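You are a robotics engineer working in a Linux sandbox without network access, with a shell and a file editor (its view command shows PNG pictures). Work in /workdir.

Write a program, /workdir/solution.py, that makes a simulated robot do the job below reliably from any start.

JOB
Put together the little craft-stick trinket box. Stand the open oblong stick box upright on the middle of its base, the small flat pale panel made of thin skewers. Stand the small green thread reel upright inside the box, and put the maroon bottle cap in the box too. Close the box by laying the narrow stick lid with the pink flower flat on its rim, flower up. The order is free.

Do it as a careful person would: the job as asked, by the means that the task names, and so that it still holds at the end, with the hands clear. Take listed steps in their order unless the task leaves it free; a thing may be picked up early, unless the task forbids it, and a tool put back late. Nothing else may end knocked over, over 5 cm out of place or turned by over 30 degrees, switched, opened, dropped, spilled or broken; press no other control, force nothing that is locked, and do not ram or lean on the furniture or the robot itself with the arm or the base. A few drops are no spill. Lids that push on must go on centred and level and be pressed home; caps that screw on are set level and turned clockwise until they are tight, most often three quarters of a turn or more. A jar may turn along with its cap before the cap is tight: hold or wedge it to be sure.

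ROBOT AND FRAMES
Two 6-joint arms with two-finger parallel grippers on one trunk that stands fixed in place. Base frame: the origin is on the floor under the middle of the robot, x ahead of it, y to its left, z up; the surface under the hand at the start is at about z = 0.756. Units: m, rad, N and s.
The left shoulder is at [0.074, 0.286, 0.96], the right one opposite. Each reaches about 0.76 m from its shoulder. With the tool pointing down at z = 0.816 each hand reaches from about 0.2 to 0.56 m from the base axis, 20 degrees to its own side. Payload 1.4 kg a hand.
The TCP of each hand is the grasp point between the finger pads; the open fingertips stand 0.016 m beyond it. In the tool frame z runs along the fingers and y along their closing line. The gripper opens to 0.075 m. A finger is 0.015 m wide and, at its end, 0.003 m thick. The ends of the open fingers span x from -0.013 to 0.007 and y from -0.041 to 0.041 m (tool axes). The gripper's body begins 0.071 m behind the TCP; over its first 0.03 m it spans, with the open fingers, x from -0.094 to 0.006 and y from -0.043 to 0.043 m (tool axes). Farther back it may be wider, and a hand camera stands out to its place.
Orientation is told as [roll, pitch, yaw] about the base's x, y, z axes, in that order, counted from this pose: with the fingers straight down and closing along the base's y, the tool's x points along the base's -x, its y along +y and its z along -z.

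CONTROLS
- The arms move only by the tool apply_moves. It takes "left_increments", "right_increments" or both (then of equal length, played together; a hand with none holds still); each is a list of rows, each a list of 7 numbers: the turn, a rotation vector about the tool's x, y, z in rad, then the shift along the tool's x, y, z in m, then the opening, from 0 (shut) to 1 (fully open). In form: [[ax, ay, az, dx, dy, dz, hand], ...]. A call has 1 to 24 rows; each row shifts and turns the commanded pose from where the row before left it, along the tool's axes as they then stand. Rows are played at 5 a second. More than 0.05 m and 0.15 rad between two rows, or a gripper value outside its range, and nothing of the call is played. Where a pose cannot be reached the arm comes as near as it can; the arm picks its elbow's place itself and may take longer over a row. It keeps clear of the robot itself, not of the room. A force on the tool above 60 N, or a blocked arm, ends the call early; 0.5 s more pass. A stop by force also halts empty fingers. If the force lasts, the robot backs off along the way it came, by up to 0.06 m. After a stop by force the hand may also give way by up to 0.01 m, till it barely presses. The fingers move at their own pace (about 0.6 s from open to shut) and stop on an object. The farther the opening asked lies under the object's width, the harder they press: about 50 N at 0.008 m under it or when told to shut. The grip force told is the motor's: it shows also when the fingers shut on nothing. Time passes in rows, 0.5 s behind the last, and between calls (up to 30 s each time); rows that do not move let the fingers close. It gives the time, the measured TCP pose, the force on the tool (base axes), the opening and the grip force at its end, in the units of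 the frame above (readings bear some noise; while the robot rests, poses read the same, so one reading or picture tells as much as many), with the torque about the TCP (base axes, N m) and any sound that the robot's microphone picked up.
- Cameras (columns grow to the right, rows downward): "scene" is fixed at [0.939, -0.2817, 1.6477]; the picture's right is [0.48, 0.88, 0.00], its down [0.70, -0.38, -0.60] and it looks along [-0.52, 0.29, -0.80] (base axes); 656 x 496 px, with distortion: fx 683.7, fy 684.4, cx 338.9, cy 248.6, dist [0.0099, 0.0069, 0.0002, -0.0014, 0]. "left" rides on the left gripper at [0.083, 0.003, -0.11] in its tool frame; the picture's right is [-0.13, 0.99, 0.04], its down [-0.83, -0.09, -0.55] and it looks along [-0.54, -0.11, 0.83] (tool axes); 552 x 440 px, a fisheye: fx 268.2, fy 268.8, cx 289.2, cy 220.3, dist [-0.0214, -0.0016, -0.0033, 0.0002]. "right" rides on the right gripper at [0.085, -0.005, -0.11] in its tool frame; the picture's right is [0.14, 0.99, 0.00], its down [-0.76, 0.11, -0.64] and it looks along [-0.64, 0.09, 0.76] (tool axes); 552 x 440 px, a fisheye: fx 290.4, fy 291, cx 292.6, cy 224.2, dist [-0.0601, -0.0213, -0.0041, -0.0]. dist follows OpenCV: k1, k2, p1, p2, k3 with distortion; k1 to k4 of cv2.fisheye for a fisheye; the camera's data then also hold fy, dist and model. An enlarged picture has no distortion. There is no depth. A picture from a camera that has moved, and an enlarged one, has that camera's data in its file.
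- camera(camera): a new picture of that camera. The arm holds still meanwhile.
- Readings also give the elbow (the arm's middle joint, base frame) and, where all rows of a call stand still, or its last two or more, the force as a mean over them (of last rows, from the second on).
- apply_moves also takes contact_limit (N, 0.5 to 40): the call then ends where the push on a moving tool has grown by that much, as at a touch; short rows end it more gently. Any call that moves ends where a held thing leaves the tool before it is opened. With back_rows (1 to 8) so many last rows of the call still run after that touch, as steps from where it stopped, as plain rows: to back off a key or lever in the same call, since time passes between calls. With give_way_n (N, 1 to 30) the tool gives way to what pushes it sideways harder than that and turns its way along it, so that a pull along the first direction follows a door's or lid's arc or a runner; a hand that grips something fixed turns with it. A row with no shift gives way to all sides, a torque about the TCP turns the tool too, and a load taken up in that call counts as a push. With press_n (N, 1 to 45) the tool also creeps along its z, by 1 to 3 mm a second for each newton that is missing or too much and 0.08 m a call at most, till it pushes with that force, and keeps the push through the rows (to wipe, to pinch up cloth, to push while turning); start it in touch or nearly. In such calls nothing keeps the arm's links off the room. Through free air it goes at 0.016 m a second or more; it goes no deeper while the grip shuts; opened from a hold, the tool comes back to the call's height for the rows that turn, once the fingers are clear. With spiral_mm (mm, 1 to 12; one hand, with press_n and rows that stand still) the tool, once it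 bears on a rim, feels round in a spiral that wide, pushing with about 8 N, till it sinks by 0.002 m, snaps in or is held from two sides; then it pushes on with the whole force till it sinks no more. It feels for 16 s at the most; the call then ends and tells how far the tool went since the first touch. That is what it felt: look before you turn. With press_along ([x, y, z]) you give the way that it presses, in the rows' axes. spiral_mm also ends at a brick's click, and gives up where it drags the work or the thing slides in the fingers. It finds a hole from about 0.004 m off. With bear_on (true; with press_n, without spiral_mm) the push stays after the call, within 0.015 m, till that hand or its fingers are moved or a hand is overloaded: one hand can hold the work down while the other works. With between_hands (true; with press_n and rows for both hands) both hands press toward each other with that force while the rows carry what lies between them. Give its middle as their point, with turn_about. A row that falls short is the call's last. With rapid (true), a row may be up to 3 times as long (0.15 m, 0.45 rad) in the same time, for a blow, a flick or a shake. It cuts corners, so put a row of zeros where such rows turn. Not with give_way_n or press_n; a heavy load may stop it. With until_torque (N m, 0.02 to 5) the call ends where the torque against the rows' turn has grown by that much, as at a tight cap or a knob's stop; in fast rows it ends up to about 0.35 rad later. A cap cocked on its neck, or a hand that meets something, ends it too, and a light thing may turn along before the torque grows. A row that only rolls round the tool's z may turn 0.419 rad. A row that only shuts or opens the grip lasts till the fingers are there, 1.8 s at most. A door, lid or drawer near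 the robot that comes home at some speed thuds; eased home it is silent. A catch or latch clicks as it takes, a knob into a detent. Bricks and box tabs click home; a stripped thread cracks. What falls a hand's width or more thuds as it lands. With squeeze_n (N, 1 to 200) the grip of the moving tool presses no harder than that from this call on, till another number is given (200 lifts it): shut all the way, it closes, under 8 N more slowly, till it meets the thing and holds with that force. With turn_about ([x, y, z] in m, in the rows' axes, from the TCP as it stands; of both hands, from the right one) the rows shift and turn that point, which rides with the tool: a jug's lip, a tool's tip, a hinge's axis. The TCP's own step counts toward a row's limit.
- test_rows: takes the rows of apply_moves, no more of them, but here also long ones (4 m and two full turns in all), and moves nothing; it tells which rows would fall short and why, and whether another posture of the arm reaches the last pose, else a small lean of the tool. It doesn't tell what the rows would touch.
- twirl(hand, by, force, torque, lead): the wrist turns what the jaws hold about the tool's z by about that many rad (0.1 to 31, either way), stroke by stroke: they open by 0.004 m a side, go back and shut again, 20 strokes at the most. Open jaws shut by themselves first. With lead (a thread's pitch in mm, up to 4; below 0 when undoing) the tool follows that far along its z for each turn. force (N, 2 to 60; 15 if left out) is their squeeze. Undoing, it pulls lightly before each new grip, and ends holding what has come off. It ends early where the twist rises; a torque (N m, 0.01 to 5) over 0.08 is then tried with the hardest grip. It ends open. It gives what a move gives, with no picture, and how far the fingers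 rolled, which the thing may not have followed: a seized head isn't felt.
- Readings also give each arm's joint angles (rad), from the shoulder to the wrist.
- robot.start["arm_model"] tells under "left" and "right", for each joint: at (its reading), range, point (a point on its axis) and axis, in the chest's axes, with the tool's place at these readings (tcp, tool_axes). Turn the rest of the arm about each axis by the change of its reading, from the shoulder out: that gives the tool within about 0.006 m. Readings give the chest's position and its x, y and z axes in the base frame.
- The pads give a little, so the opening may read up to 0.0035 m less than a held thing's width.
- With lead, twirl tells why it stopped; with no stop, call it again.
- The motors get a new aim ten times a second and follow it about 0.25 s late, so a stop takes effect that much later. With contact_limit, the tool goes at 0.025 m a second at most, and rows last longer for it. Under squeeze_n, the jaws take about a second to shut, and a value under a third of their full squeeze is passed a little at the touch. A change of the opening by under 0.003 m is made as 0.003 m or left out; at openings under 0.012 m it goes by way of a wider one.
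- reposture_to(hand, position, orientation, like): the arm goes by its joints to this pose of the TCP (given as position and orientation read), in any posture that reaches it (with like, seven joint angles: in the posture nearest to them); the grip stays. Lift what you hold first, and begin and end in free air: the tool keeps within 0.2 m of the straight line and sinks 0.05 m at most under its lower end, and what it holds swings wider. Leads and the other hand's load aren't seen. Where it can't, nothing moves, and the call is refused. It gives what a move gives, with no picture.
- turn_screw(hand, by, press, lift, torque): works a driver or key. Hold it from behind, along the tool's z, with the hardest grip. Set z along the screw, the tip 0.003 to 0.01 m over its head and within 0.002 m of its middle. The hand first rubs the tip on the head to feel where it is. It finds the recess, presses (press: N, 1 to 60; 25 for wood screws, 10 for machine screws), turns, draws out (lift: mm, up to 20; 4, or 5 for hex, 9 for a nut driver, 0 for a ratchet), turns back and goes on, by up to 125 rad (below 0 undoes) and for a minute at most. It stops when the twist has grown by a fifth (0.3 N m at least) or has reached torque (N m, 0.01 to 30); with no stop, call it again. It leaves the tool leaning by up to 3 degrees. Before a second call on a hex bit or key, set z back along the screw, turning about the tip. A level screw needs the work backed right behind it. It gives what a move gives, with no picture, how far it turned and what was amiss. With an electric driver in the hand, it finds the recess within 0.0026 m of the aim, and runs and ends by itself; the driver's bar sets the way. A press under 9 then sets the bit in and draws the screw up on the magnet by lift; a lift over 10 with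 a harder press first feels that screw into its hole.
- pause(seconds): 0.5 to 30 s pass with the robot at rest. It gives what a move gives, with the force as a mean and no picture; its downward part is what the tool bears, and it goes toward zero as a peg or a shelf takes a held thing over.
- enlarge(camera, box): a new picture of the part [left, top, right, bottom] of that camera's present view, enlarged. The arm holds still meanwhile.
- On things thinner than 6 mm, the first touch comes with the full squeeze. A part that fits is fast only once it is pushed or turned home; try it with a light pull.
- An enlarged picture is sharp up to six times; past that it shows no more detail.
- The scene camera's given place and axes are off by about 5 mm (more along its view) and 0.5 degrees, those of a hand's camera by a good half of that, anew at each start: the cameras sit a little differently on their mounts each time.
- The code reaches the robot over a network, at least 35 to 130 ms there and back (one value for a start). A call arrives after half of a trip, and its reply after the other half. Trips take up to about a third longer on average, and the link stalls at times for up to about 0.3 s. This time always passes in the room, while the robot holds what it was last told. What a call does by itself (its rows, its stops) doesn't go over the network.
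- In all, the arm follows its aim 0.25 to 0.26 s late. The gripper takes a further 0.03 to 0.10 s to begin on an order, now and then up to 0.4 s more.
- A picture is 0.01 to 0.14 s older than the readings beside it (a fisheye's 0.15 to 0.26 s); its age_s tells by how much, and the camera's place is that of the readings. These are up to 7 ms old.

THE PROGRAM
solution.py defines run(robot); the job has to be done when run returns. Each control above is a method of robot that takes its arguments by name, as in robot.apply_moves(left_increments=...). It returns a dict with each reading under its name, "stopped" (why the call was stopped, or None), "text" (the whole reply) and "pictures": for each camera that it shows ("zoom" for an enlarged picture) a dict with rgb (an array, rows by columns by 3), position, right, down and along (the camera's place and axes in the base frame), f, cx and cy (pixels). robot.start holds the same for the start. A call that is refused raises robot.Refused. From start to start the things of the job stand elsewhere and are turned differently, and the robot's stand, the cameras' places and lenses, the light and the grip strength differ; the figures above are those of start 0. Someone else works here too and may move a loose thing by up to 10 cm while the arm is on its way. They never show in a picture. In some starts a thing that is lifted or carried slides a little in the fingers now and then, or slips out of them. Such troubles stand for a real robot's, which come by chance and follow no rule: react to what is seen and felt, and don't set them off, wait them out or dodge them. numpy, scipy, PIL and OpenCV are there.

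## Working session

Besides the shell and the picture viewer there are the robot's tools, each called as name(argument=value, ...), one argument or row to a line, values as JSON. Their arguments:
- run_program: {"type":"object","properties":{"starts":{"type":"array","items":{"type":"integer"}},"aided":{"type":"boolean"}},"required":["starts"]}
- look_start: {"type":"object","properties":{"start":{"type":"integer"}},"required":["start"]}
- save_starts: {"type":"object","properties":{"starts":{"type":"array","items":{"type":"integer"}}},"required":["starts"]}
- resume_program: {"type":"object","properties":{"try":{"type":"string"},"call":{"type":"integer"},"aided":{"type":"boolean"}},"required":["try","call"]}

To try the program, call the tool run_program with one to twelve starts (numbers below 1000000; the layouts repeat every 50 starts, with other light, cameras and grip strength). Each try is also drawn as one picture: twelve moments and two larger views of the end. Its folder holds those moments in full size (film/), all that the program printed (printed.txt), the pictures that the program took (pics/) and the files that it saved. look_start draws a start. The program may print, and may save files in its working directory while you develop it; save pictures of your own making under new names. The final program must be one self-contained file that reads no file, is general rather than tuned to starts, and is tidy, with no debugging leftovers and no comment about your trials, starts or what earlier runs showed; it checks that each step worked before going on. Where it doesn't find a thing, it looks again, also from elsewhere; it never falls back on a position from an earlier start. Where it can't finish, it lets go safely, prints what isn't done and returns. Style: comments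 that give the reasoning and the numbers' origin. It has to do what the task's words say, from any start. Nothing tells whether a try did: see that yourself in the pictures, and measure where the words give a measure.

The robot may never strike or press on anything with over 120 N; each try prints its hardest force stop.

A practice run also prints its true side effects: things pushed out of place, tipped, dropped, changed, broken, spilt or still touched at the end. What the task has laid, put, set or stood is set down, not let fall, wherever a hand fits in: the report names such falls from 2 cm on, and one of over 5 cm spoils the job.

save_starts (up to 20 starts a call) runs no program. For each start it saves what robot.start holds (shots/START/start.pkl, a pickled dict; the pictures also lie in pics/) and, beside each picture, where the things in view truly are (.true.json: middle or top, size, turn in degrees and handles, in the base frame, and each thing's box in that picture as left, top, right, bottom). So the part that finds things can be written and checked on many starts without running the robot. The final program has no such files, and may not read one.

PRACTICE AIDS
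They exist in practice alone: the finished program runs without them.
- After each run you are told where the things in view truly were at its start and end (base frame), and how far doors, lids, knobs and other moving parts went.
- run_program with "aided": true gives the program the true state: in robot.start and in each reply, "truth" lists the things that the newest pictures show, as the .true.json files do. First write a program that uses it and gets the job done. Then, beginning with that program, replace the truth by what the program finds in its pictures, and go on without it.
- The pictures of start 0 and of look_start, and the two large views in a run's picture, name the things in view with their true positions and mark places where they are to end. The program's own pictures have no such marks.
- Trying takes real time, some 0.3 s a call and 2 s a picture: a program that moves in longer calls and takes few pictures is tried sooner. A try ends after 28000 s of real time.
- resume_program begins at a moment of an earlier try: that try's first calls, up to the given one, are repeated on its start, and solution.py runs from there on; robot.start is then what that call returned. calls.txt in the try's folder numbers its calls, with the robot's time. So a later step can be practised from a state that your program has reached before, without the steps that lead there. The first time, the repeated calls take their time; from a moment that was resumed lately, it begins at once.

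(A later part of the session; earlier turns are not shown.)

```bash
cd /workdir && ls && ls runs dev src && wc -l src/* dev/*.py && cat src/a_head.py src/b_vision.py
```

```text
__pycache__
dev
pics
runs
shots
solution.py
src
start0
dev:
a.png
b.png
ba.pkl
ba.py
base.py
build.sh
dbg.py
exp1.py
exp2.py
exp3.py
exp4.py
exp5.py
exp6.py
fits.pkl
kin.py
ld.py
lib.py
m0.png
m1.png
m2.png
m3.png
m4.png
mont.py
mot.py
plot.py
sc.py
show.py
t1.py
t10.py
t2.py
t3.py
t4.py
t5.py
t6.py
t7.py
t8.py
t9.py
vis0.py
wrap.py

runs:
003_start0
003_start22
003_start6
004_start9
005_start0
005_start10
005_start6
005_start7
006_start0
007_start12
007_start19
007_start8
008_start0
009_start8
010_start1
010_start8
011_start7
011_start8

src:
a_head.py
b_vision.py
c_things.py
d_arm.py
e_plan.py
f_job.py
    80 src/a_head.py
   266 src/b_vision.py
    98 src/c_things.py
   258 src/d_arm.py
   267 src/e_plan.py
   247 src/f_job.py
    44 dev/ba.py
    22 dev/base.py
    16 dev/dbg.py
    35 dev/exp1.py
    37 dev/exp2.py
    13 dev/exp3.py
    46 dev/exp4.py
     9 dev/exp5.py
    13 dev/exp6.py
    36 dev/kin.py
     2 dev/ld.py
     3 dev/lib.py
    17 dev/mont.py
    42 dev/mot.py
    10 dev/plot.py
     8 dev/sc.py
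     5 dev/show.py
    33 dev/t1.py
    16 dev/t10.py
    12 dev/t2.py
     7 dev/t3.py
    12 dev/t4.py
    31 dev/t5.py
     6 dev/t6.py
    10 dev/t7.py
    25 dev/t8.py
     8 dev/t9.py
   134 dev/vis0.py
    29 dev/wrap.py
  1897 total
"""Puts the craft-stick trinket box together."""
import cv2
import numpy as np
from scipy.spatial import ConvexHull
from scipy.spatial.transform import Rotation

MM = 0.001
DEG = np.pi / 180
UP = np.array([0.0, 0.0, 1.0])


class Trouble(Exception):
    """A step did not work out; the job looks at the table again and goes on from what it sees."""


# ---------------------------------------------------------------- poses (4 x 4 matrices)

def turn(vector):
    return cv2.Rodrigues(np.asarray(vector, float))[0]


def turn_of(R):
    return Rotation.from_matrix(R[:3, :3]).as_rotvec()


def pose(place=(0, 0, 0), R=np.eye(3)):
    T = np.eye(4)
    T[:3, :3], T[:3, 3] = R, place
    return T


def flat(x, y, z=0.0, yaw=0.0):
    return pose((x, y, z), turn(UP * yaw))


def inv(T):
    return pose(-T[:3, :3].T @ T[:3, 3], T[:3, :3].T)


def apply(T, points):
    return np.asarray(points) @ T[:3, :3].T + T[:3, 3]


def nudge(T, step):
    """T shifted by step[:3] and turned about its own origin by step[3:], along the outer axes."""
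    return pose(T[:3, 3] + step[:3], turn(step[3:]) @ T[:3, :3])


def step_to(T, goal):
    return np.r_[goal[:3, 3] - T[:3, 3], turn_of(goal[:3, :3] @ T[:3, :3].T)]


def raised(T, height):
    return pose(T[:3, 3] + UP * height, T[:3, :3])


def yaw_of(T):
    return np.arctan2(T[1, 0] - T[0, 1], T[0, 0] + T[1, 1])


def tilt_of(T):
    return np.arccos(np.clip(T[2, 2], -1, 1))


def levelled(T):
    return flat(*T[:3, 3], yaw_of(T))


def apart(A, B):
    return np.linalg.norm(A[:2, 3] - B[:2, 3])


def wrap(angle, period=2 * np.pi):
    return (angle + period / 2) % period - period / 2


def ramp(value, low, high):
    return np.clip((value - low) / (high - low), 0, 1)


# ---------------------------------------------------------------- pictures

class Picture:
    """A camera picture, white-balanced on the paper that covers the table, with its colour maps."""

    def __init__(self, data):
        self.data, self.f = data, data["f"]
        axes = np.c_[data["right"], data["down"], data["along"]]
        self.pose = pose(data["position"], Rotation.from_matrix(axes).as_matrix())
        self.rgb = (data["rgb"] / self.paper_white(data["rgb"])).astype(np.float32)
        self.size = np.array(self.rgb.shape[1::-1])
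        r, g, b = np.moveaxis(self.rgb, 2, 0)
        light = self.rgb.mean(2)
        level = light + 0.1
        colour = np.ptp(self.rgb, axis=2) / level
        # Differences over the light level hardly change in a shadow. Shaded paper keeps over
        # 0.4 of its light and under 0.2 of colour; the palest wood has 0.26 of colour.
        self.maps = {
            "yellow": (r + g) / 2 - b,
            "wood": ((r + g) / 2 - b) / level,
            "green": (g - r) / level + 0.3 * (1 - light),
            "red": (r - g) / level + 0.3 * (1 - light),
            "pink": (r + b / 2 - 1.5 * g) / level,
            "dark": 1 - light,
            "paper": ramp(light, 0.3, 0.45) * ramp(colour, 0.3, 0.18),
        }

    @staticmethod
    def paper_white(rgb):
        pixels = rgb[::4, ::4].reshape(-1, 3).astype(np.float32) + 1
        light = pixels.mean(1)
        pale = (pixels.max(1) < 1.35 * pixels.min(1)) & (light > 60)
        if pale.sum() < 50:
            return np.full(3, 220.0)
        return np.median(pixels[pale & (light >= np.percentile(light[pale], 60))], axis=0)

    def project(self, points):
        """Pixels of points given in the camera's axes."""
        x, y, z = np.moveaxis(points, -1, 0)
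        dist = self.data.get("dist")
        if self.data.get("model") == "fisheye":
            r = np.hypot(x, y) + 1e-12
            angle = np.minimum(np.arctan2(r, z), 1.45)
            scale = angle * np.polyval(np.r_[dist[::-1], 1], angle ** 2) / r
            x, y = x * scale, y * scale
        else:
            x, y = x / np.maximum(z, MM), y / np.maximum(z, MM)
            if dist is not None:
                k1, k2, p1, p2, k3 = dist
                r2 = np.minimum(x * x + y * y, 1)
                scale = 1 + r2 * (k1 + r2 * (k2 + r2 * k3))
                x, y = (x * scale + 2 * p1 * x * y + p2 * (r2 + 2 * x * x),
                        y * scale + 2 * p2 * x * y + p1 * (r2 + 2 * y * y))
        return np.stack([self.data["cx"] + self.f * x, self.data["cy"] + self.data.get("fy", self.f) * y], -1)

    def shows(self, pixels, border=4):
        return ((pixels > border) & (pixels < self.size - 1 - border)).all(-1)


def sample(image, pixels):
    return cv2.remap(image, pixels.astype(np.float32), None, cv2.INTER_LINEAR, borderMode=cv2.BORDER_REPLICATE)


# ---------------------------------------------------------------- outlines of the things

def stroke(a, b, out, colour, count, trim=0.0, drop=0.0):
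    """Outline points from a to b (mm), each as (near, far, out, along, colour). `out` points
    away from the thing. An upright side shows its foot (`near`, lower by `drop`) as the outline
    where it faces the camera, and its top (`far`) where it faces away."""
    a, b = np.array(a, float), np.array(b, float)
    length = np.linalg.norm(b - a)
    along = (b - a) / length
    return [(a + along * s - UP * drop, a + along * s, out, along, colour)
            for s in np.linspace(trim, length - trim, count)]


def line(a, b, low, high, colour, count, trim=0.0):
    """The level edge of an upright side, the thing on its left."""
    out = np.cross(np.r_[b, 0] - np.r_[a, 0], UP)
    return stroke((*a, high), (*b, high), out / np.linalg.norm(out), colour, count, trim, high - low)


def arc(centre, radius, low, high, colour, count, span=(0, 360), taper=0.0):
    angles = np.linspace(*span, count, endpoint=span[1] - span[0] < 360) * DEG
    return [((*(centre + (radius - taper) * n), low), (*(centre + radius * n), high), (*n, 0), (-n[1], n[0], 0), colour)
            for n in np.c_[np.cos(angles), np.sin(angles)]]


def ring(centre, radius, height, count):
    return [edge[1] for edge in arc(centre, radius, height, height, None, count)]


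def prism(corners, low, high):
    return [(x, y, z) for x, y, *_ in corners for z in (low, high)]


def solid(points):
    """The faces of the convex body round these points (mm)."""
    return np.unique(ConvexHull(np.array(points, float) * MM).equations.round(9), axis=0)


def hidden(eye, points, faces, margin=0.0):
    """Which points a convex body hides from the eye."""
    slope = (points - eye) @ faces[:, :3].T
    meet = (margin - faces[:, :3] @ eye - faces[:, 3]) / np.where(np.abs(slope) < 1e-12, 1e-12, slope)
    return np.where(slope < 0, meet, 0).max(-1).clip(0) < np.where(slope < 0, 1, meet).min(-1).clip(None, 1)


class Outline:
    """Edges of a thing in its own frame, with those of its parts that can hide them."""

    def __init__(self, edges, parts=()):
        near, far, self.normal, self.along, self.colour = map(np.array, zip(*edges))
        self.near, self.far, self.parts = near * MM, far * MM, parts

    def points(self, eye):
        side = self.far - self.near
        outward = self.normal - UP * ((side * self.normal).sum(1) / np.maximum(side[:, 2], 1e-9))[:, None]
        return np.where((((eye - self.near) * outward).sum(1) > 0)[:, None], self.near, self.far)

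    def in_view(self, seen, blockers, margin=2 * MM):
        """Which edge points nothing hides; `seen` and the blockers' poses are in the camera's axes."""
        eye = inv(seen)[:3, 3]
        points = self.points(eye)
        clear = np.ones(len(points), bool)
        for faces in self.parts:
            clear &= ~hidden(eye, points, faces)
        for place, faces in blockers:
            clear &= ~hidden(inv(place)[:3, 3], apply(inv(place) @ seen, points), faces, margin)
        return clear


# ---------------------------------------------------------------- finding an outline in a picture

def search(picture, thing, plane, extent, yaws, blockers=(), cell=2 * MM, count=4):
    """The best poses of a thing that stands on `plane` (camera's axes) within +-extent of its
    origin, as (score, pose in the plane). The picture is redrawn from above at each height at
    which the thing has edges, so that trying a place is only a shift of these views."""
    pad = int(np.ceil((thing.radius + 12 * MM) / cell))
    nx, ny = (int(e / cell) for e in extent)
    grid = np.stack(np.meshgrid(np.arange(-nx - pad, nx + pad + 1), np.arange(-ny - pad, ny + pad + 1),
                                [0], indexing="ij"), -1)[:, :, 0] * cell
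    blur = max(0.5, 0.4 * cell * picture.f / np.linalg.norm(plane[:3, 3]))
    layers, views = {}, {}

    def view(colour, point):
        level = round(point[2] / cell)
        if level not in layers:
            points = apply(plane, grid + UP * level * cell)
            pixels = picture.project(points)
            layers[level] = pixels, picture.shows(pixels)
            for place, faces in blockers:
                layers[level][1][hidden(inv(place)[:3, 3], apply(inv(place), points), faces, 3 * MM)] = False
        if (colour, level) not in views:
            pixels, shown = layers[level]
            values = sample(cv2.GaussianBlur(picture.maps[colour], (0, 0), blur), pixels)
            views[colour, level] = np.where(shown, values, np.float32("nan"))
        i, j = np.round(point[:2] / cell).astype(int) + pad
        return views[colour, level][i:i + 2 * nx + 1, j:j + 2 * ny + 1]

    scores = []
    for yaw in yaws:
        spin, outline = flat(0, 0, 0, yaw), thing.outline
        points = outline.points(inv(plane @ spin)[:3, 3])
        use = np.flatnonzero(outline.in_view(plane @ spin, ()))[::2]
        edges, areas = np.zeros((2, 2 * nx + 1, 2 * ny + 1), np.float32)
        for point, out, colour in zip(apply(spin, points[use]), apply(spin, outline.normal[use]), outline.colour[use]):
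            step = view(colour, point - 3 * MM * out) - view(colour, point + 3 * MM * out)
            edges += np.where(step == step, np.clip(step / 0.16, -1, 1), 0.3)
        for colour, low, high, point in thing.patches:
            value = view(colour, apply(spin, np.array(point) * MM))
            areas += np.where(value == value, ramp(value, low, high), 0.5)
        scores.append(edges / len(use) * areas / len(thing.patches))
    best, best_yaw, found = np.max(scores, 0), np.argmax(scores, 0), []
    for _ in range(count):
        i, j = np.unravel_index(best.argmax(), best.shape)
        found.append((best[i, j], flat((i - nx) * cell, (j - ny) * cell, 0, yaws[best_yaw[i, j]])))
        best[np.hypot(*np.ogrid[-i:2 * nx + 1 - i, -j:2 * ny + 1 - j]) * cell < 0.6 * thing.radius] = -1
    return [(score, place) for score, place in found if score > 0.15]


class Edges:
    """The colour steps that a picture has within `reach` of an outline."""

    def __init__(self, picture, outline, seen, reach, blockers):
        self.picture, self.points = picture, outline.points(inv(seen)[:3, 3])
        pixels, beside, outside = (picture.project(apply(seen, self.points + 0.1 * MM * way))
                                   for way in (0, outline.along, outline.normal))
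        along = (beside - pixels) / (np.linalg.norm(beside - pixels, axis=1, keepdims=True) + 1e-12)
        self.across = np.c_[along[:, 1], -along[:, 0]]
        self.across *= np.sign(((outside - pixels) * self.across).sum(1, keepdims=True))
        self.visible = picture.shows(pixels) & outline.in_view(seen, blockers)
        self.pixel = np.median(np.linalg.norm(apply(seen, self.points), axis=1)) / picture.f

        # The thing's own colour, averaged over 1.2 mm on either side, picks the step ...
        width, most = max(2, round(1.2 * MM / self.pixel)), max(3, round(reach / self.pixel))
        offsets = np.arange(-most - width - 3, most + width + 4)
        lanes = [(pixels + k * max(1, 0.4 * MM / self.pixel) * along)[:, None] + offsets[:, None] * self.across[:, None]
                 for k in (-1, 0, 1)]
        profile = np.zeros(lanes[0].shape[:2], np.float32)
        for colour in set(outline.colour):
            own = outline.colour == colour
            profile[own] = np.mean([sample(picture.maps[colour], lane[own]) for lane in lanes], 0)
        step = cv2.filter2D(profile, -1, np.r_[np.ones(width), 0, -np.ones(width)][None] / width)
        rows = np.arange(len(step))
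        at = (step * np.exp(-0.5 * (offsets / (1.2 * most)) ** 2) * (np.abs(offsets) <= most)).argmax(1)
        self.weight = ramp(step[rows, at], 0.04, 0.12) * self.visible

        # ... and the steepest change between the two colours that meet there places it finely.
        at = np.clip(at, width + 3, len(offsets) - width - 4)
        rgb = np.mean([sample(picture.rgb, lane) for lane in lanes], 0)
        blend = np.einsum("nsc,nc->ns", rgb, rgb[rows, at - width] - rgb[rows, at + width])
        slope = cv2.filter2D(blend, -1, np.array([[0.5, 1, 0, -1, -0.5]])).clip(0)
        slope_near = slope * (np.abs(np.arange(len(offsets)) - at[:, None]) <= max(2, width // 2 + 1))
        at = np.clip(slope_near.argmax(1), 1, len(offsets) - 2)
        a, b, c = (slope[rows, at + k] for k in (-1, 0, 1))
        shift = offsets[at] + np.clip(0.5 * (c - a) / np.maximum(2 * b - a - c, 1e-6), -1, 1)
        self.pixels = pixels + shift[:, None] * self.across

    def misfit(self, seen):
        return ((self.picture.project(apply(seen, self.points)) - self.pixels) * self.across).sum(1) * self.pixel


def spread(*sigmas):
    return np.diag(np.square(sigmas))


def fit(picture, outline, view, guess, doubt, blockers=(), reaches=(5, 4, 3, 2, 1.2, 1.2)):
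    """Lays an outline on the picture's edges. `view` leads from the frame of `guess` to the
    camera's axes; `doubt` is the covariance of the step from the guess to the truth. Returns the
    pose, its covariance and the share of the visible outline that lies on an edge."""
    step, prior = np.zeros(6), np.linalg.inv(doubt)
    for reach in np.array(reaches) * MM:
        edges = Edges(picture, outline, view @ nudge(guess, step), reach, blockers)
        misfit, *nearby = (edges.misfit(view @ nudge(guess, step + d)) for d in np.eye(7, 6, -1) * 1e-5)
        slopes = (nearby - misfit).T / 1e-5
        for power in (1, 2, 2, 2):
            trust = (1 + (misfit / max(reach / 4, 0.7 * edges.pixel)) ** 2) ** -power
            weight = edges.weight * trust / max(0.5 * MM, 1.5 * edges.pixel) ** 2
            certainty = slopes.T @ (slopes * weight[:, None]) + prior
            step = step - np.linalg.solve(certainty, slopes.T @ (weight * misfit) + prior @ step)
            misfit = edges.misfit(view @ nudge(guess, step))
    good = (np.abs(misfit) < max(0.6 * MM, edges.pixel)) & (edges.weight > 0.5)
    # A few visible points fit anywhere, so at least 30 % of the outline counts as visible.
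    return nudge(guess, step), np.linalg.inv(certainty), good.sum() / max(edges.visible.sum(), 0.3 * len(good))


class Camera:
    def __init__(self, robot, name):
        self.robot, self.name = robot, name
        self.lens = Picture(robot.start["pictures"][name])

    def whole(self):
        return Picture(self.robot.camera(camera=self.name)["pictures"][self.name])

    def close_up(self, points, margin):
        """An enlarged picture round these points (camera's axes), with some paper about them."""
        pixels = self.lens.project(points).clip(0, self.lens.size)
        middle = (pixels.min(0) + pixels.max(0)) / 2
        half = np.ptp(pixels, axis=0).max() / 2 + self.lens.f * margin / np.linalg.norm(points.mean(0))
        half = np.clip(half, self.lens.size[1] / 12, self.lens.size[1] / 2)
        middle = middle.clip(half, self.lens.size - half)
        box = [int(v) for v in np.r_[middle - half, middle + half]]
        return Picture(self.robot.enlarge(camera=self.name, box=box)["pictures"]["zoom"])
```

```bash
cd /workdir && cat src/c_things.py src/d_arm.py
```

```text
# ---------------------------------------------------------------- the things (mm, measured in enlarged pictures)
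# Each frame has its origin under the middle of the thing, x along its length and z up.

class Thing:
    """`patches` are points that should have a colour, as (map, none, full, point); `body` is a
    list of point sets whose hulls fill the thing; `spin` is the turn after which it looks alike."""

    def __init__(self, name, outline, patches, body, spin):
        self.name, self.outline, self.patches, self.spin = name, outline, patches, spin
        self.solids = [solid(part) for part in body]
        self.body = [np.array(part) * MM for part in body]
        self.corners = np.vstack(self.body)
        self.radius, self.height = np.hypot(*self.corners.T[:2]).max(), self.corners[:, 2].max()
        self.yaws = np.arange(0, spin, 8 * DEG) if spin else [0.0]
        grid = np.mgrid[-64:65:8, -64:65:8, 1:2].reshape(3, -1).T * MM
        self.footprint = np.vstack([self.corners, grid[(grid @ self.solids[0][:, :3].T + self.solids[0][:, 3] < 0).all(1)]])


def patches(colour, none, full, points):
    return [(colour, none, full, point) for point in points]


def sides(corners):
    return zip(corners, corners[1:] + corners[:1])


# The box is a little wider at its +x end. Its long rim sticks lie on the short ones.
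BOX_OUTSIDE = [(-50.5, -29.5), (44.8, -35.0), (49.8, 35.0), (-44.3, 29.7)]
BOX_INSIDE = [(-41.1, -21.5), (37.1, -26.0), (40.7, 25.9), (-36.5, 21.5)]
BOX_FLOOR, BOX_SEAT, BOX_TOP = 9.0, 43.8, 45.3


def make_box():
    edges = []
    for k, (outer, inner) in enumerate(zip(sides(BOX_OUTSIDE), sides(BOX_INSIDE))):
        top, count = (BOX_SEAT, 14) if k % 2 else (BOX_TOP, 22)
        edges += line(*outer, top - 1.4, top, "yellow", count, 9.5)
        edges += line(*inner[::-1], top - 0.4, top, "yellow", count, 2)
    for x, y in ((-41.0, 25.3), (47.3, 30.3), (-47.5, -25.6), (41.7, -30.5)):
        edges += arc((x, y), 4.5, BOX_TOP - 1.4, BOX_TOP, "yellow", 5, np.array([-50, 50]) + 180 * (x < 0))
    rim = [edge[1] for side in sides(list((np.array(BOX_OUTSIDE) + BOX_INSIDE) / 2))
           for edge in line(*side, BOX_TOP, BOX_TOP, None, 5, 5)]
    inside = [(x, y, BOX_TOP) for x in (-25, 0, 25) for y in (-12, 12)]
    return Thing("box", Outline(edges), patches("yellow", 0.15, 0.3, rim) + patches("paper", 1, 0, inside),
                 [prism(BOX_OUTSIDE, 0, BOX_TOP)], 2 * np.pi)


PANEL_CORNERS = [(-55.8, 40.0), (-51.5, -39.9), (55.8, -40.0), (51.5, 39.9)]
PANEL_TOP = 7.0


def make_panel():
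    edges = []
    # Cross sticks stand out near the ends of the long sides, so those stretches are left out.
    for side, low, high, trim in zip(sides(PANEL_CORNERS), (3.2, 4.6) * 2, (6.0, 5.8) * 2, (4, 16) * 2):
        edges += line(*side, low, high, "wood", 24, trim)
    inside = [(x, y, 6) for x in (-42, -14, 14, 42) for y in (-28, 0, 28)]
    around = [(x, y, 6) for x in (-64, 64) for y in (-25, 0, 25)] + [(x, y, 6) for x in (-35, 0, 35) for y in (-49, 49)]
    return Thing("panel", Outline(edges), patches("wood", 0.1, 0.22, inside) + patches("paper", 0, 1, around),
                 [prism(PANEL_CORNERS, 0, PANEL_TOP)], np.pi)


def make_lid():
    """A plate of sticks 1.7 thick with a pink stripe at its narrow end and a brown disc at the
    other; the flower stands over the disc, and a stick lies aslant along the +y side."""
    edges = line((-45, -17.5), (45, -23), 0.1, 1.7, "wood", 26, 9) + line((45, 22.2), (-45, 17.9), 0.1, 1.7, "wood", 22, 1)
    for across in (-1, -1 / 3, 1 / 3, 1):
        edges += arc((-44.6, 13.3 * across + 0.2), 4.3, 0.1, 1.7, "wood", 5, (130, 230))
        if across > -1:
            edges += arc((46.5, 18.3 * across - 0.4), 4.3, 0.1, 1.7, "wood", 5, (-50, 50))
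    edges += arc((20.8, 1.8), 24.6, 3.8, 3.8, "dark", 10, (210, 300))
    # The pink strips still show when the lid is over the box, where wood on wood does not.
    for a, b, height, count in (((-42.2, 20.4), (-44.5, -16.4), 2.3, 14), ((-41.5, -15.5), (-37.8, 19.5), 3.3, 14),
                                ((-37.9, 20.4), (-42.2, 20.4), 2.3, 3), ((-44.5, -16.5), (-40.5, -16.7), 2.3, 3),
                                ((-20.6, 3.2), (-4.4, -11), 2.5, 8), ((-17.1, 7.4), (-20.6, 3.2), 2.5, 4),
                                ((42.6, -12.6), (40.3, -26.9), 2.3, 6), ((40.3, -27.2), (46.8, -27.5), 2.3, 4),
                                ((46.8, -27.5), (47.8, -12), 2.3, 6)):
        edges += line(a, b, height, height, "pink", count, 1.2)
    flower = [(30.4 + x, 9.6 + 0.93 * y, z + 0.37 * y) for x, y, _ in ring((0, 0), 22, 0, 12) for z in (18.6, 21.6)]
    stick = prism([(-36, 22), (-36, 12), (4, 8), (4, 19)], 2, 7)
    plate = prism([(-49, -17.5), (51, -24), (51, 22.2), (-49, 20.5)], 0, 3)
    colours = (patches("pink", 0.1, 0.3, ring((30.4, 9.6), 12, 19, 10))
               + patches("wood", 0.1, 0.25, [(x, y, 2) for x in (-35, -22, -9) for y in (-12, 0)])
               + patches("paper", 0, 1, [(x, y, 1) for x in (-40, -15) for y in (-27, 29)]))
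    return Thing("lid", Outline(edges, [solid(flower + [(4, 13, 18), (52, 30, 20)]), solid(stick)]), colours, [plate, flower], 2 * np.pi)


def make_round(name, colour, radius, height, taper):
    colours = patches(colour, 0.2, 0.4, ring((0, 0), 12, height / 2, 12)) + patches("paper", 0, 1, ring((0, 0), 28, height / 2, 12))
    return Thing(name, Outline(arc((0, 0), radius, 0.2, height - 0.2, colour, 60, taper=taper)), colours,
                 [prism(ring((0, 0), radius, 0, 12), 0, height)], 0)


BOX, PANEL, LID = make_box(), make_panel(), make_lid()
REEL, CAP = make_round("reel", "green", 16.0, 20.0, 0.1), make_round("cap", "red", 17.5, 12.0, 0.9)
THINGS = BOX, PANEL, LID, REEL, CAP


# ---------------------------------------------------------------- the hand's shape (mm, tool axes)
# Seen from the side a finger is a triangle with a flat tip 12 wide: its edge on the camera's
# side is straight and the other one slants. It thickens with the height above the tip.

TIP = np.array([2.0, 0.0, 16.0]) * MM
FULL_GAP = 0.075
FINGER_HEIGHTS, FINGER_BACKS, FINGER_THICKNESS = (0, 29, 53, 72), (-5, -31, -53, -94), (2.1, 7.3, 17.3, 24)


def finger_section(height, side):
    back, thick = (np.interp(height, FINGER_HEIGHTS, v) for v in (FINGER_BACKS, FINGER_THICKNESS))
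    return [(x, side * y, 16 - height) for x in (7, back) for y in (0, thick)]


FINGER_SOLIDS = [(side, solid(finger_section(low, side) + finger_section(high, side)))
                 for side in (-1, 1) for low, high in zip(FINGER_HEIGHTS, FINGER_HEIGHTS[1:])]
PALM = prism([(7, 45), (7, -45), (-94, -45), (-94, 45)], -56, -85)
PALM_SOLID = solid(PALM)


def finger_points(gap, heights):
    return np.vstack([np.array(finger_section(h, side)) * MM + (0, side * gap / 2, 0) for h in heights for side in (-1, 1)])


def hand_points(gap):
    """Points on the fingers, the palm, and the camera with its bar."""
    camera = [(45, 0, -114), (91, 13, -103), (91, -13, -103), (107, 13, -119), (107, -13, -119)]
    return np.vstack([finger_points(gap, (0, 10, 20, 35, 53, 72)), np.array(PALM[::2] + camera) * MM])


def finger_outline(gap):
    """The fingers' edges as the hand's camera sees them."""
    edges = []
    for side in (-1, 1):
        def at(x, thick, height):
            return x, side * (gap / MM / 2 + thick), 16 - height
        edges += stroke(at(7, 2.1, 0), at(7, 7.2, 28), (0, side, 0), "dark", 16, 1.5)
        edges += stroke(at(7, 8.7, 32), at(7, 17, 52), (0, side, 0), "dark", 8, 1)
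        edges += stroke(at(-7.6, 0, 2), at(-35, 0, 42), (0, -side, 0), "dark", 16, 2)
        edges += stroke(at(-7.6, 0, 0.7), at(7, 0, 0.7), (0, -side, 0), "dark", 5, 3)
        edges += stroke(at(7, 0.3, 1.8), at(7, 1.8, 1.8), (0, 0, 1), "dark", 3)
    return Outline(edges)


def hand_pose(point, yaw, lean):
    """The tool's pose with its fingertips over `point`, their lowest corner at its height.
    A lean points the fingers outward along `yaw`, which adds reach and lowers the camera."""
    R = turn(UP * yaw) @ turn([0, -lean, 0]) @ np.diag([-1.0, 1.0, -1.0])
    return pose(point + UP * 5 * MM * np.sin(lean) - R @ TIP, R)


def heading(T):
    return np.arctan2(-T[0, 1], T[1, 1])


# ---------------------------------------------------------------- an arm

# Link lengths, from the joints' axes in robot.start["arm_model"].
SHOULDER_OUT, UPPER_ARM, FOREARM, FOREARM_BEND, WRIST_LINK = 0.020, 0.264, 0.2522, 0.240, 0.074
WRIST_IN_TOOL = np.array([-0.044, 0.0, -0.1663])
# Measured by stepping each joint to and fro (rad): friction makes it trail its command by SLACK,
# and the arm's weight adds SAG.
SLACK, SAG = np.array([4, 12.5, 3, 2, 6, 6]) * 1e-3, np.array([0, 3.5, 2, 0, 0, 0]) * 1e-3


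class Arm:
    """One arm with its camera. `read` is the tool's pose by the motors, `tool` the same with the
    tilt put right that the camera has shown, and `command` the pose last asked for."""

    def __init__(self, robot, side):
        self.robot, self.side, self.camera = robot, side, Camera(robot, side)
        start = robot.start
        self.shoulder = np.add(start["chest position"], [*start["arm_model"][side]["point"][0][:2], 0])
        # The wrist's joints are off by some 2 degrees each (pitch, swing, roll); sag and the
        # mounting of hand and arm add smaller tilts. These are learnt from things that lie level.
        self.offsets, self.offset_doubt = np.zeros(8), spread(*np.array([2.5, 2, 2, 0.5, 0.4, 0.4, 0.4, 0.4]) * DEG)
        self.take(start)
        self.command, self.opening = self.read, 1.0
        self.view = self.given_view = inv(self.camera.lens.pose) @ self.read
        self.calibrated = False
        self.bias = np.zeros(3)  # from where the scene camera sees a thing to where this arm finds it
        self.load, self.held, self.hold_gap = None, None, None

    def take(self, reply):
        R = Rotation.from_euler("xyz", reply[self.side + "_orientation"]).as_matrix() @ np.diag([-1.0, 1.0, -1.0])
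        self.read, self.gap = pose(reply[self.side + "_position"], R), reply[self.side + "_finger_gap"]

    @property
    def tool(self):
        return nudge(self.read, np.r_[0, 0, 0, self.tilt_model(self.read) @ self.offsets])

    # -- reach

    def posture(self, T):
        """For tool poses: the wrist's place from the shoulder, the arm's outward direction, the
        pitch joints' axis, the direction of the link before the wrist, the distance that upper
        arm and forearm span, and the forearm's angle from the vertical."""
        wrist = T[..., :3, 3] + T[..., :3, :3] @ WRIST_IN_TOOL - self.shoulder
        out = wrist * [1, 1, 0] / np.linalg.norm(wrist[..., :2], axis=-1, keepdims=True)
        axis = np.cross(UP, out)
        link = T[..., :3, 2] - axis * (T[..., :3, 2] * axis).sum(-1, keepdims=True)
        link /= np.linalg.norm(link, axis=-1, keepdims=True)
        span = wrist - WRIST_LINK * link - SHOULDER_OUT * out
        length = np.linalg.norm(span, axis=-1)
        bend = np.arccos(((FOREARM ** 2 + length ** 2 - UPPER_ARM ** 2) / (2 * FOREARM * length)).clip(-1, 0.998))
        return wrist, out, axis, link, length, np.arctan2((span * out).sum(-1), span[..., 2]) + bend

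    def jacobian(self, T):
        """How each of the six joints shifts and turns the tool."""
        wrist, out, axis, link, _, forearm = self.posture(T)
        fourth = wrist - WRIST_LINK * link
        elbow = fourth - FOREARM * (out * np.sin(forearm) + UP * np.cos(forearm))
        axes = np.array([UP, axis, axis, axis, np.cross(axis, link), T[:3, 2]])
        levers = T[:3, 3] - self.shoulder - np.array([0 * out, SHOULDER_OUT * out, elbow, fourth, wrist, wrist])
        return np.c_[np.cross(axes, levers), axes].T

    def margins(self, T):
        """The reach that is left (m), and the angle left to the nearest stop of a wrist joint."""
        _, out, axis, link, length, forearm = self.posture(T)
        pitch = wrap(np.arctan2((link * out).sum(-1), link[..., 2]) - forearm - FOREARM_BEND)
        unrolled = np.cross(axis, link)
        roll = np.arctan2((unrolled * T[..., :3, 1]).sum(-1), (unrolled * T[..., :3, 0]).sum(-1))
        return UPPER_ARM + FOREARM - length, np.minimum(88 * DEG - np.abs(pitch), 118 * DEG - np.abs(roll))

    def strain(self, hands):
        """Cost of working at these poses (in the scene camera's frame) and 3 cm over them."""
        hands = hands.copy()
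        hands[..., :3, 3] += self.bias
        camera_x = hands[..., 0, 3] + hands[..., 0, :3] @ np.array([0.107, 0, -0.119])
        near = np.minimum(np.linalg.norm(self.posture(hands)[0][..., :2], axis=-1), camera_x)
        low = self.margins(hands)
        hands[..., 2, 3] += 30 * MM
        reach, angle = np.minimum(low, self.margins(hands))
        cost = 3 * ramp(reach, 45 * MM, 5 * MM) ** 2 + ramp(angle, 15 * DEG, 3 * DEG) + 2 * ramp(near, 0.24, 0.19)
        return np.where((reach < 5 * MM) | (angle < 3 * DEG) | (near < 0.19), NEVER, cost)

    def within_reach(self, T):
        """T, drawn toward the shoulder as far as is needed to reach it."""
        for _ in range(40):
            reach, angle = self.margins(T)
            if reach > 3 * MM and angle > 0:
                break
            T = pose(T[:3, 3] - 2 * MM * self.posture(T)[1], T[:3, :3])
        return T

    # -- moving

    def play(self, poses, **options):
        """Leads the commanded pose through these poses, one a row where the rows' limits allow."""
        rows = []
        for pose_ in poses:
            start, step = self.command, step_to(self.command, pose_)
            count = int(max(np.linalg.norm(step[:3]) / 0.045, np.linalg.norm(step[3:]) / 0.14)) + 1
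            for k in range(count):
                after = nudge(start, step * (k + 1) / count)
                row, self.command = inv(self.command) @ after, after
                rows.append([*turn_of(row), *row[:3, 3], self.opening])
        for first in range(0, len(rows), 24):
            reply = self.robot.apply_moves(**{self.side + "_increments": np.array(rows[first:first + 24]).tolist()}, **options)
            self.take(reply)
            if reply["stopped"]:
                self.command = self.read
                raise Trouble(f"the {self.side} arm stopped: {reply['stopped']}")

    def as_read(self, T):
        return nudge(T, np.r_[0, 0, 0, -self.tilt_model(T) @ self.offsets])

    def route(self, start, goal, stride):
        """Poses from start to goal that swing about the shoulder and keep the wrist's roll off its stops."""
        ends = []
        for T in (start, goal):
            x, y, z = T[:3, 3] - self.shoulder
            bearing = np.arctan2(y, x)
            ends.append(np.r_[np.hypot(x, y), z, bearing, bearing + wrap(heading(T) - bearing),
                              turn_of(turn(-UP * heading(T)) @ T[:3, :3] @ np.diag([-1.0, 1.0, -1.0]))])
        change = ends[1] - ends[0]
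        count = int(max(np.linalg.norm(goal[:3, 3] - start[:3, 3]), np.linalg.norm(change[3:]) / 4) * 1.2 / stride) + 2
        return [pose(self.shoulder + (r * np.cos(bearing), r * np.sin(bearing), z),
                     turn(UP * yaw) @ turn(lean) @ np.diag([-1.0, 1.0, -1.0]))
                for r, z, bearing, yaw, *lean in np.linspace(*ends, count)]

    def lead(self):
        """By how much each joint's command is ahead of it, apart from the sag."""
        return np.linalg.solve(self.jacobian(self.read), step_to(self.read, self.command)) + SAG

    def glide(self, path):
        """Follows a path, with each joint's command ahead by its slack in the way that it turns."""
        lead, last, commands = self.lead(), self.tool, []
        for T in path:
            jacobian = self.jacobian(T)
            lead = np.clip(lead + 2 * np.linalg.solve(jacobian, step_to(last, T)), -SLACK, SLACK)
            commands.append(nudge(self.as_read(T), jacobian @ (lead - SAG)))
            last = T
        self.play(commands)

    def correct(self, goal):
        """One short step to the goal. A joint that has to turn back gets its slack taken up; one
        that is nearly right is left alone, since it would stick and then jump by a mm or two."""
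        jacobian, miss = self.jacobian(self.read), step_to(self.tool, goal)
        want = np.linalg.solve(jacobian, miss)
        want[3:] *= np.abs(want[3:]) > 0.35 * DEG
        want[:3] = np.linalg.solve(jacobian[:3, :3], miss[:3] - jacobian[:3, 3:] @ want[3:])
        want[0] *= abs(want[0]) > 1e-3
        lead = self.lead()
        lead = np.where(want * lead < 0, 0.6 * SLACK * np.sign(want), lead)
        # Against something in the way the lead would grow without end; 20 mrad more is some 15 N.
        command = nudge(self.read, jacobian @ (want + lead.clip(-SLACK - 0.02, SLACK + 0.02) - SAG))
        step = step_to(self.command, command)
        count = int(np.linalg.norm(miss[:3]) / (6 * MM)) + 1
        self.play([nudge(self.command, step * (k + 1) / count) for k in range(count)])

    def pressure(self):
        """How far the command lies below the tool, beyond what friction accounts for (about 1.3 N a mm)."""
        lead = self.lead()
        return -self.jacobian(self.read)[2] @ (lead - lead.clip(-SLACK, SLACK))

    def set_gap(self, gap, **options):
        self.opening = float(np.clip(gap / FULL_GAP, 0, 1))
        self.play([self.command] * 2, **options)

    # -- seeing

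    def blockers(self, with_load=True):
        """What hides the table from the hand's camera, as (pose in the camera's axes, faces)."""
        parts = [(self.view @ pose((0, side * self.gap / 2, 0)), faces) for side, faces in FINGER_SOLIDS]
        if self.load and with_load:
            parts += [(self.view @ self.held, faces) for faces in self.load.solids]
        return parts + [(self.view, PALM_SOLID)]

    def calibrate(self):
        """The camera's given place on the hand is off by some mm; the open fingers show by how much."""
        outline = finger_outline(self.gap)
        picture = self.camera.close_up(apply(self.given_view, outline.far), 12 * MM)
        shift, _, share = fit(picture, outline, self.given_view, pose(), spread(*[4 * MM] * 3, *[0.3 * DEG] * 3),
                              reaches=(9, 7, 5, 4, 3, 2, 1.2, 1.2))
        note("calibrate", self.side, shift[:3, 3] / MM, share, picture=picture, items=[(outline, self.given_view @ shift)])
        if share > 0.7:
            self.view, self.calibrated = self.given_view @ shift, True

    def tilt_model(self, T):
        """How each of the offsets turns the tool."""
        wrist, _, axis, link, _, _ = self.posture(T)
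        stretch = (np.linalg.norm(wrist[:2]) - 0.45) / 0.1
        return np.c_[axis, np.cross(axis, link), T[:3, 2], axis * stretch, T[:3, :2], np.eye(3)[:, :2]]

    def tilt_doubt(self):
        """Covariance of the tool's tilt; the play in the gears adds 0.4 degrees."""
        model = self.tilt_model(self.read)[:2]
        return model @ self.offset_doubt @ model.T + spread(0.4 * DEG, 0.4 * DEG)

    def learn_tilt(self, seeming_tilt, doubt_after):
        """A level thing that seems tilted tells the tool's tilt (a Kalman step)."""
        doubt = self.tilt_doubt()
        gain = self.offset_doubt @ self.tilt_model(self.read)[:2].T @ np.linalg.inv(doubt)
        self.offsets = self.offsets - gain @ seeming_tilt
        self.offset_doubt = self.offset_doubt - gain @ (doubt - doubt_after) @ gain.T + np.eye(8) * (0.1 * DEG) ** 2
```

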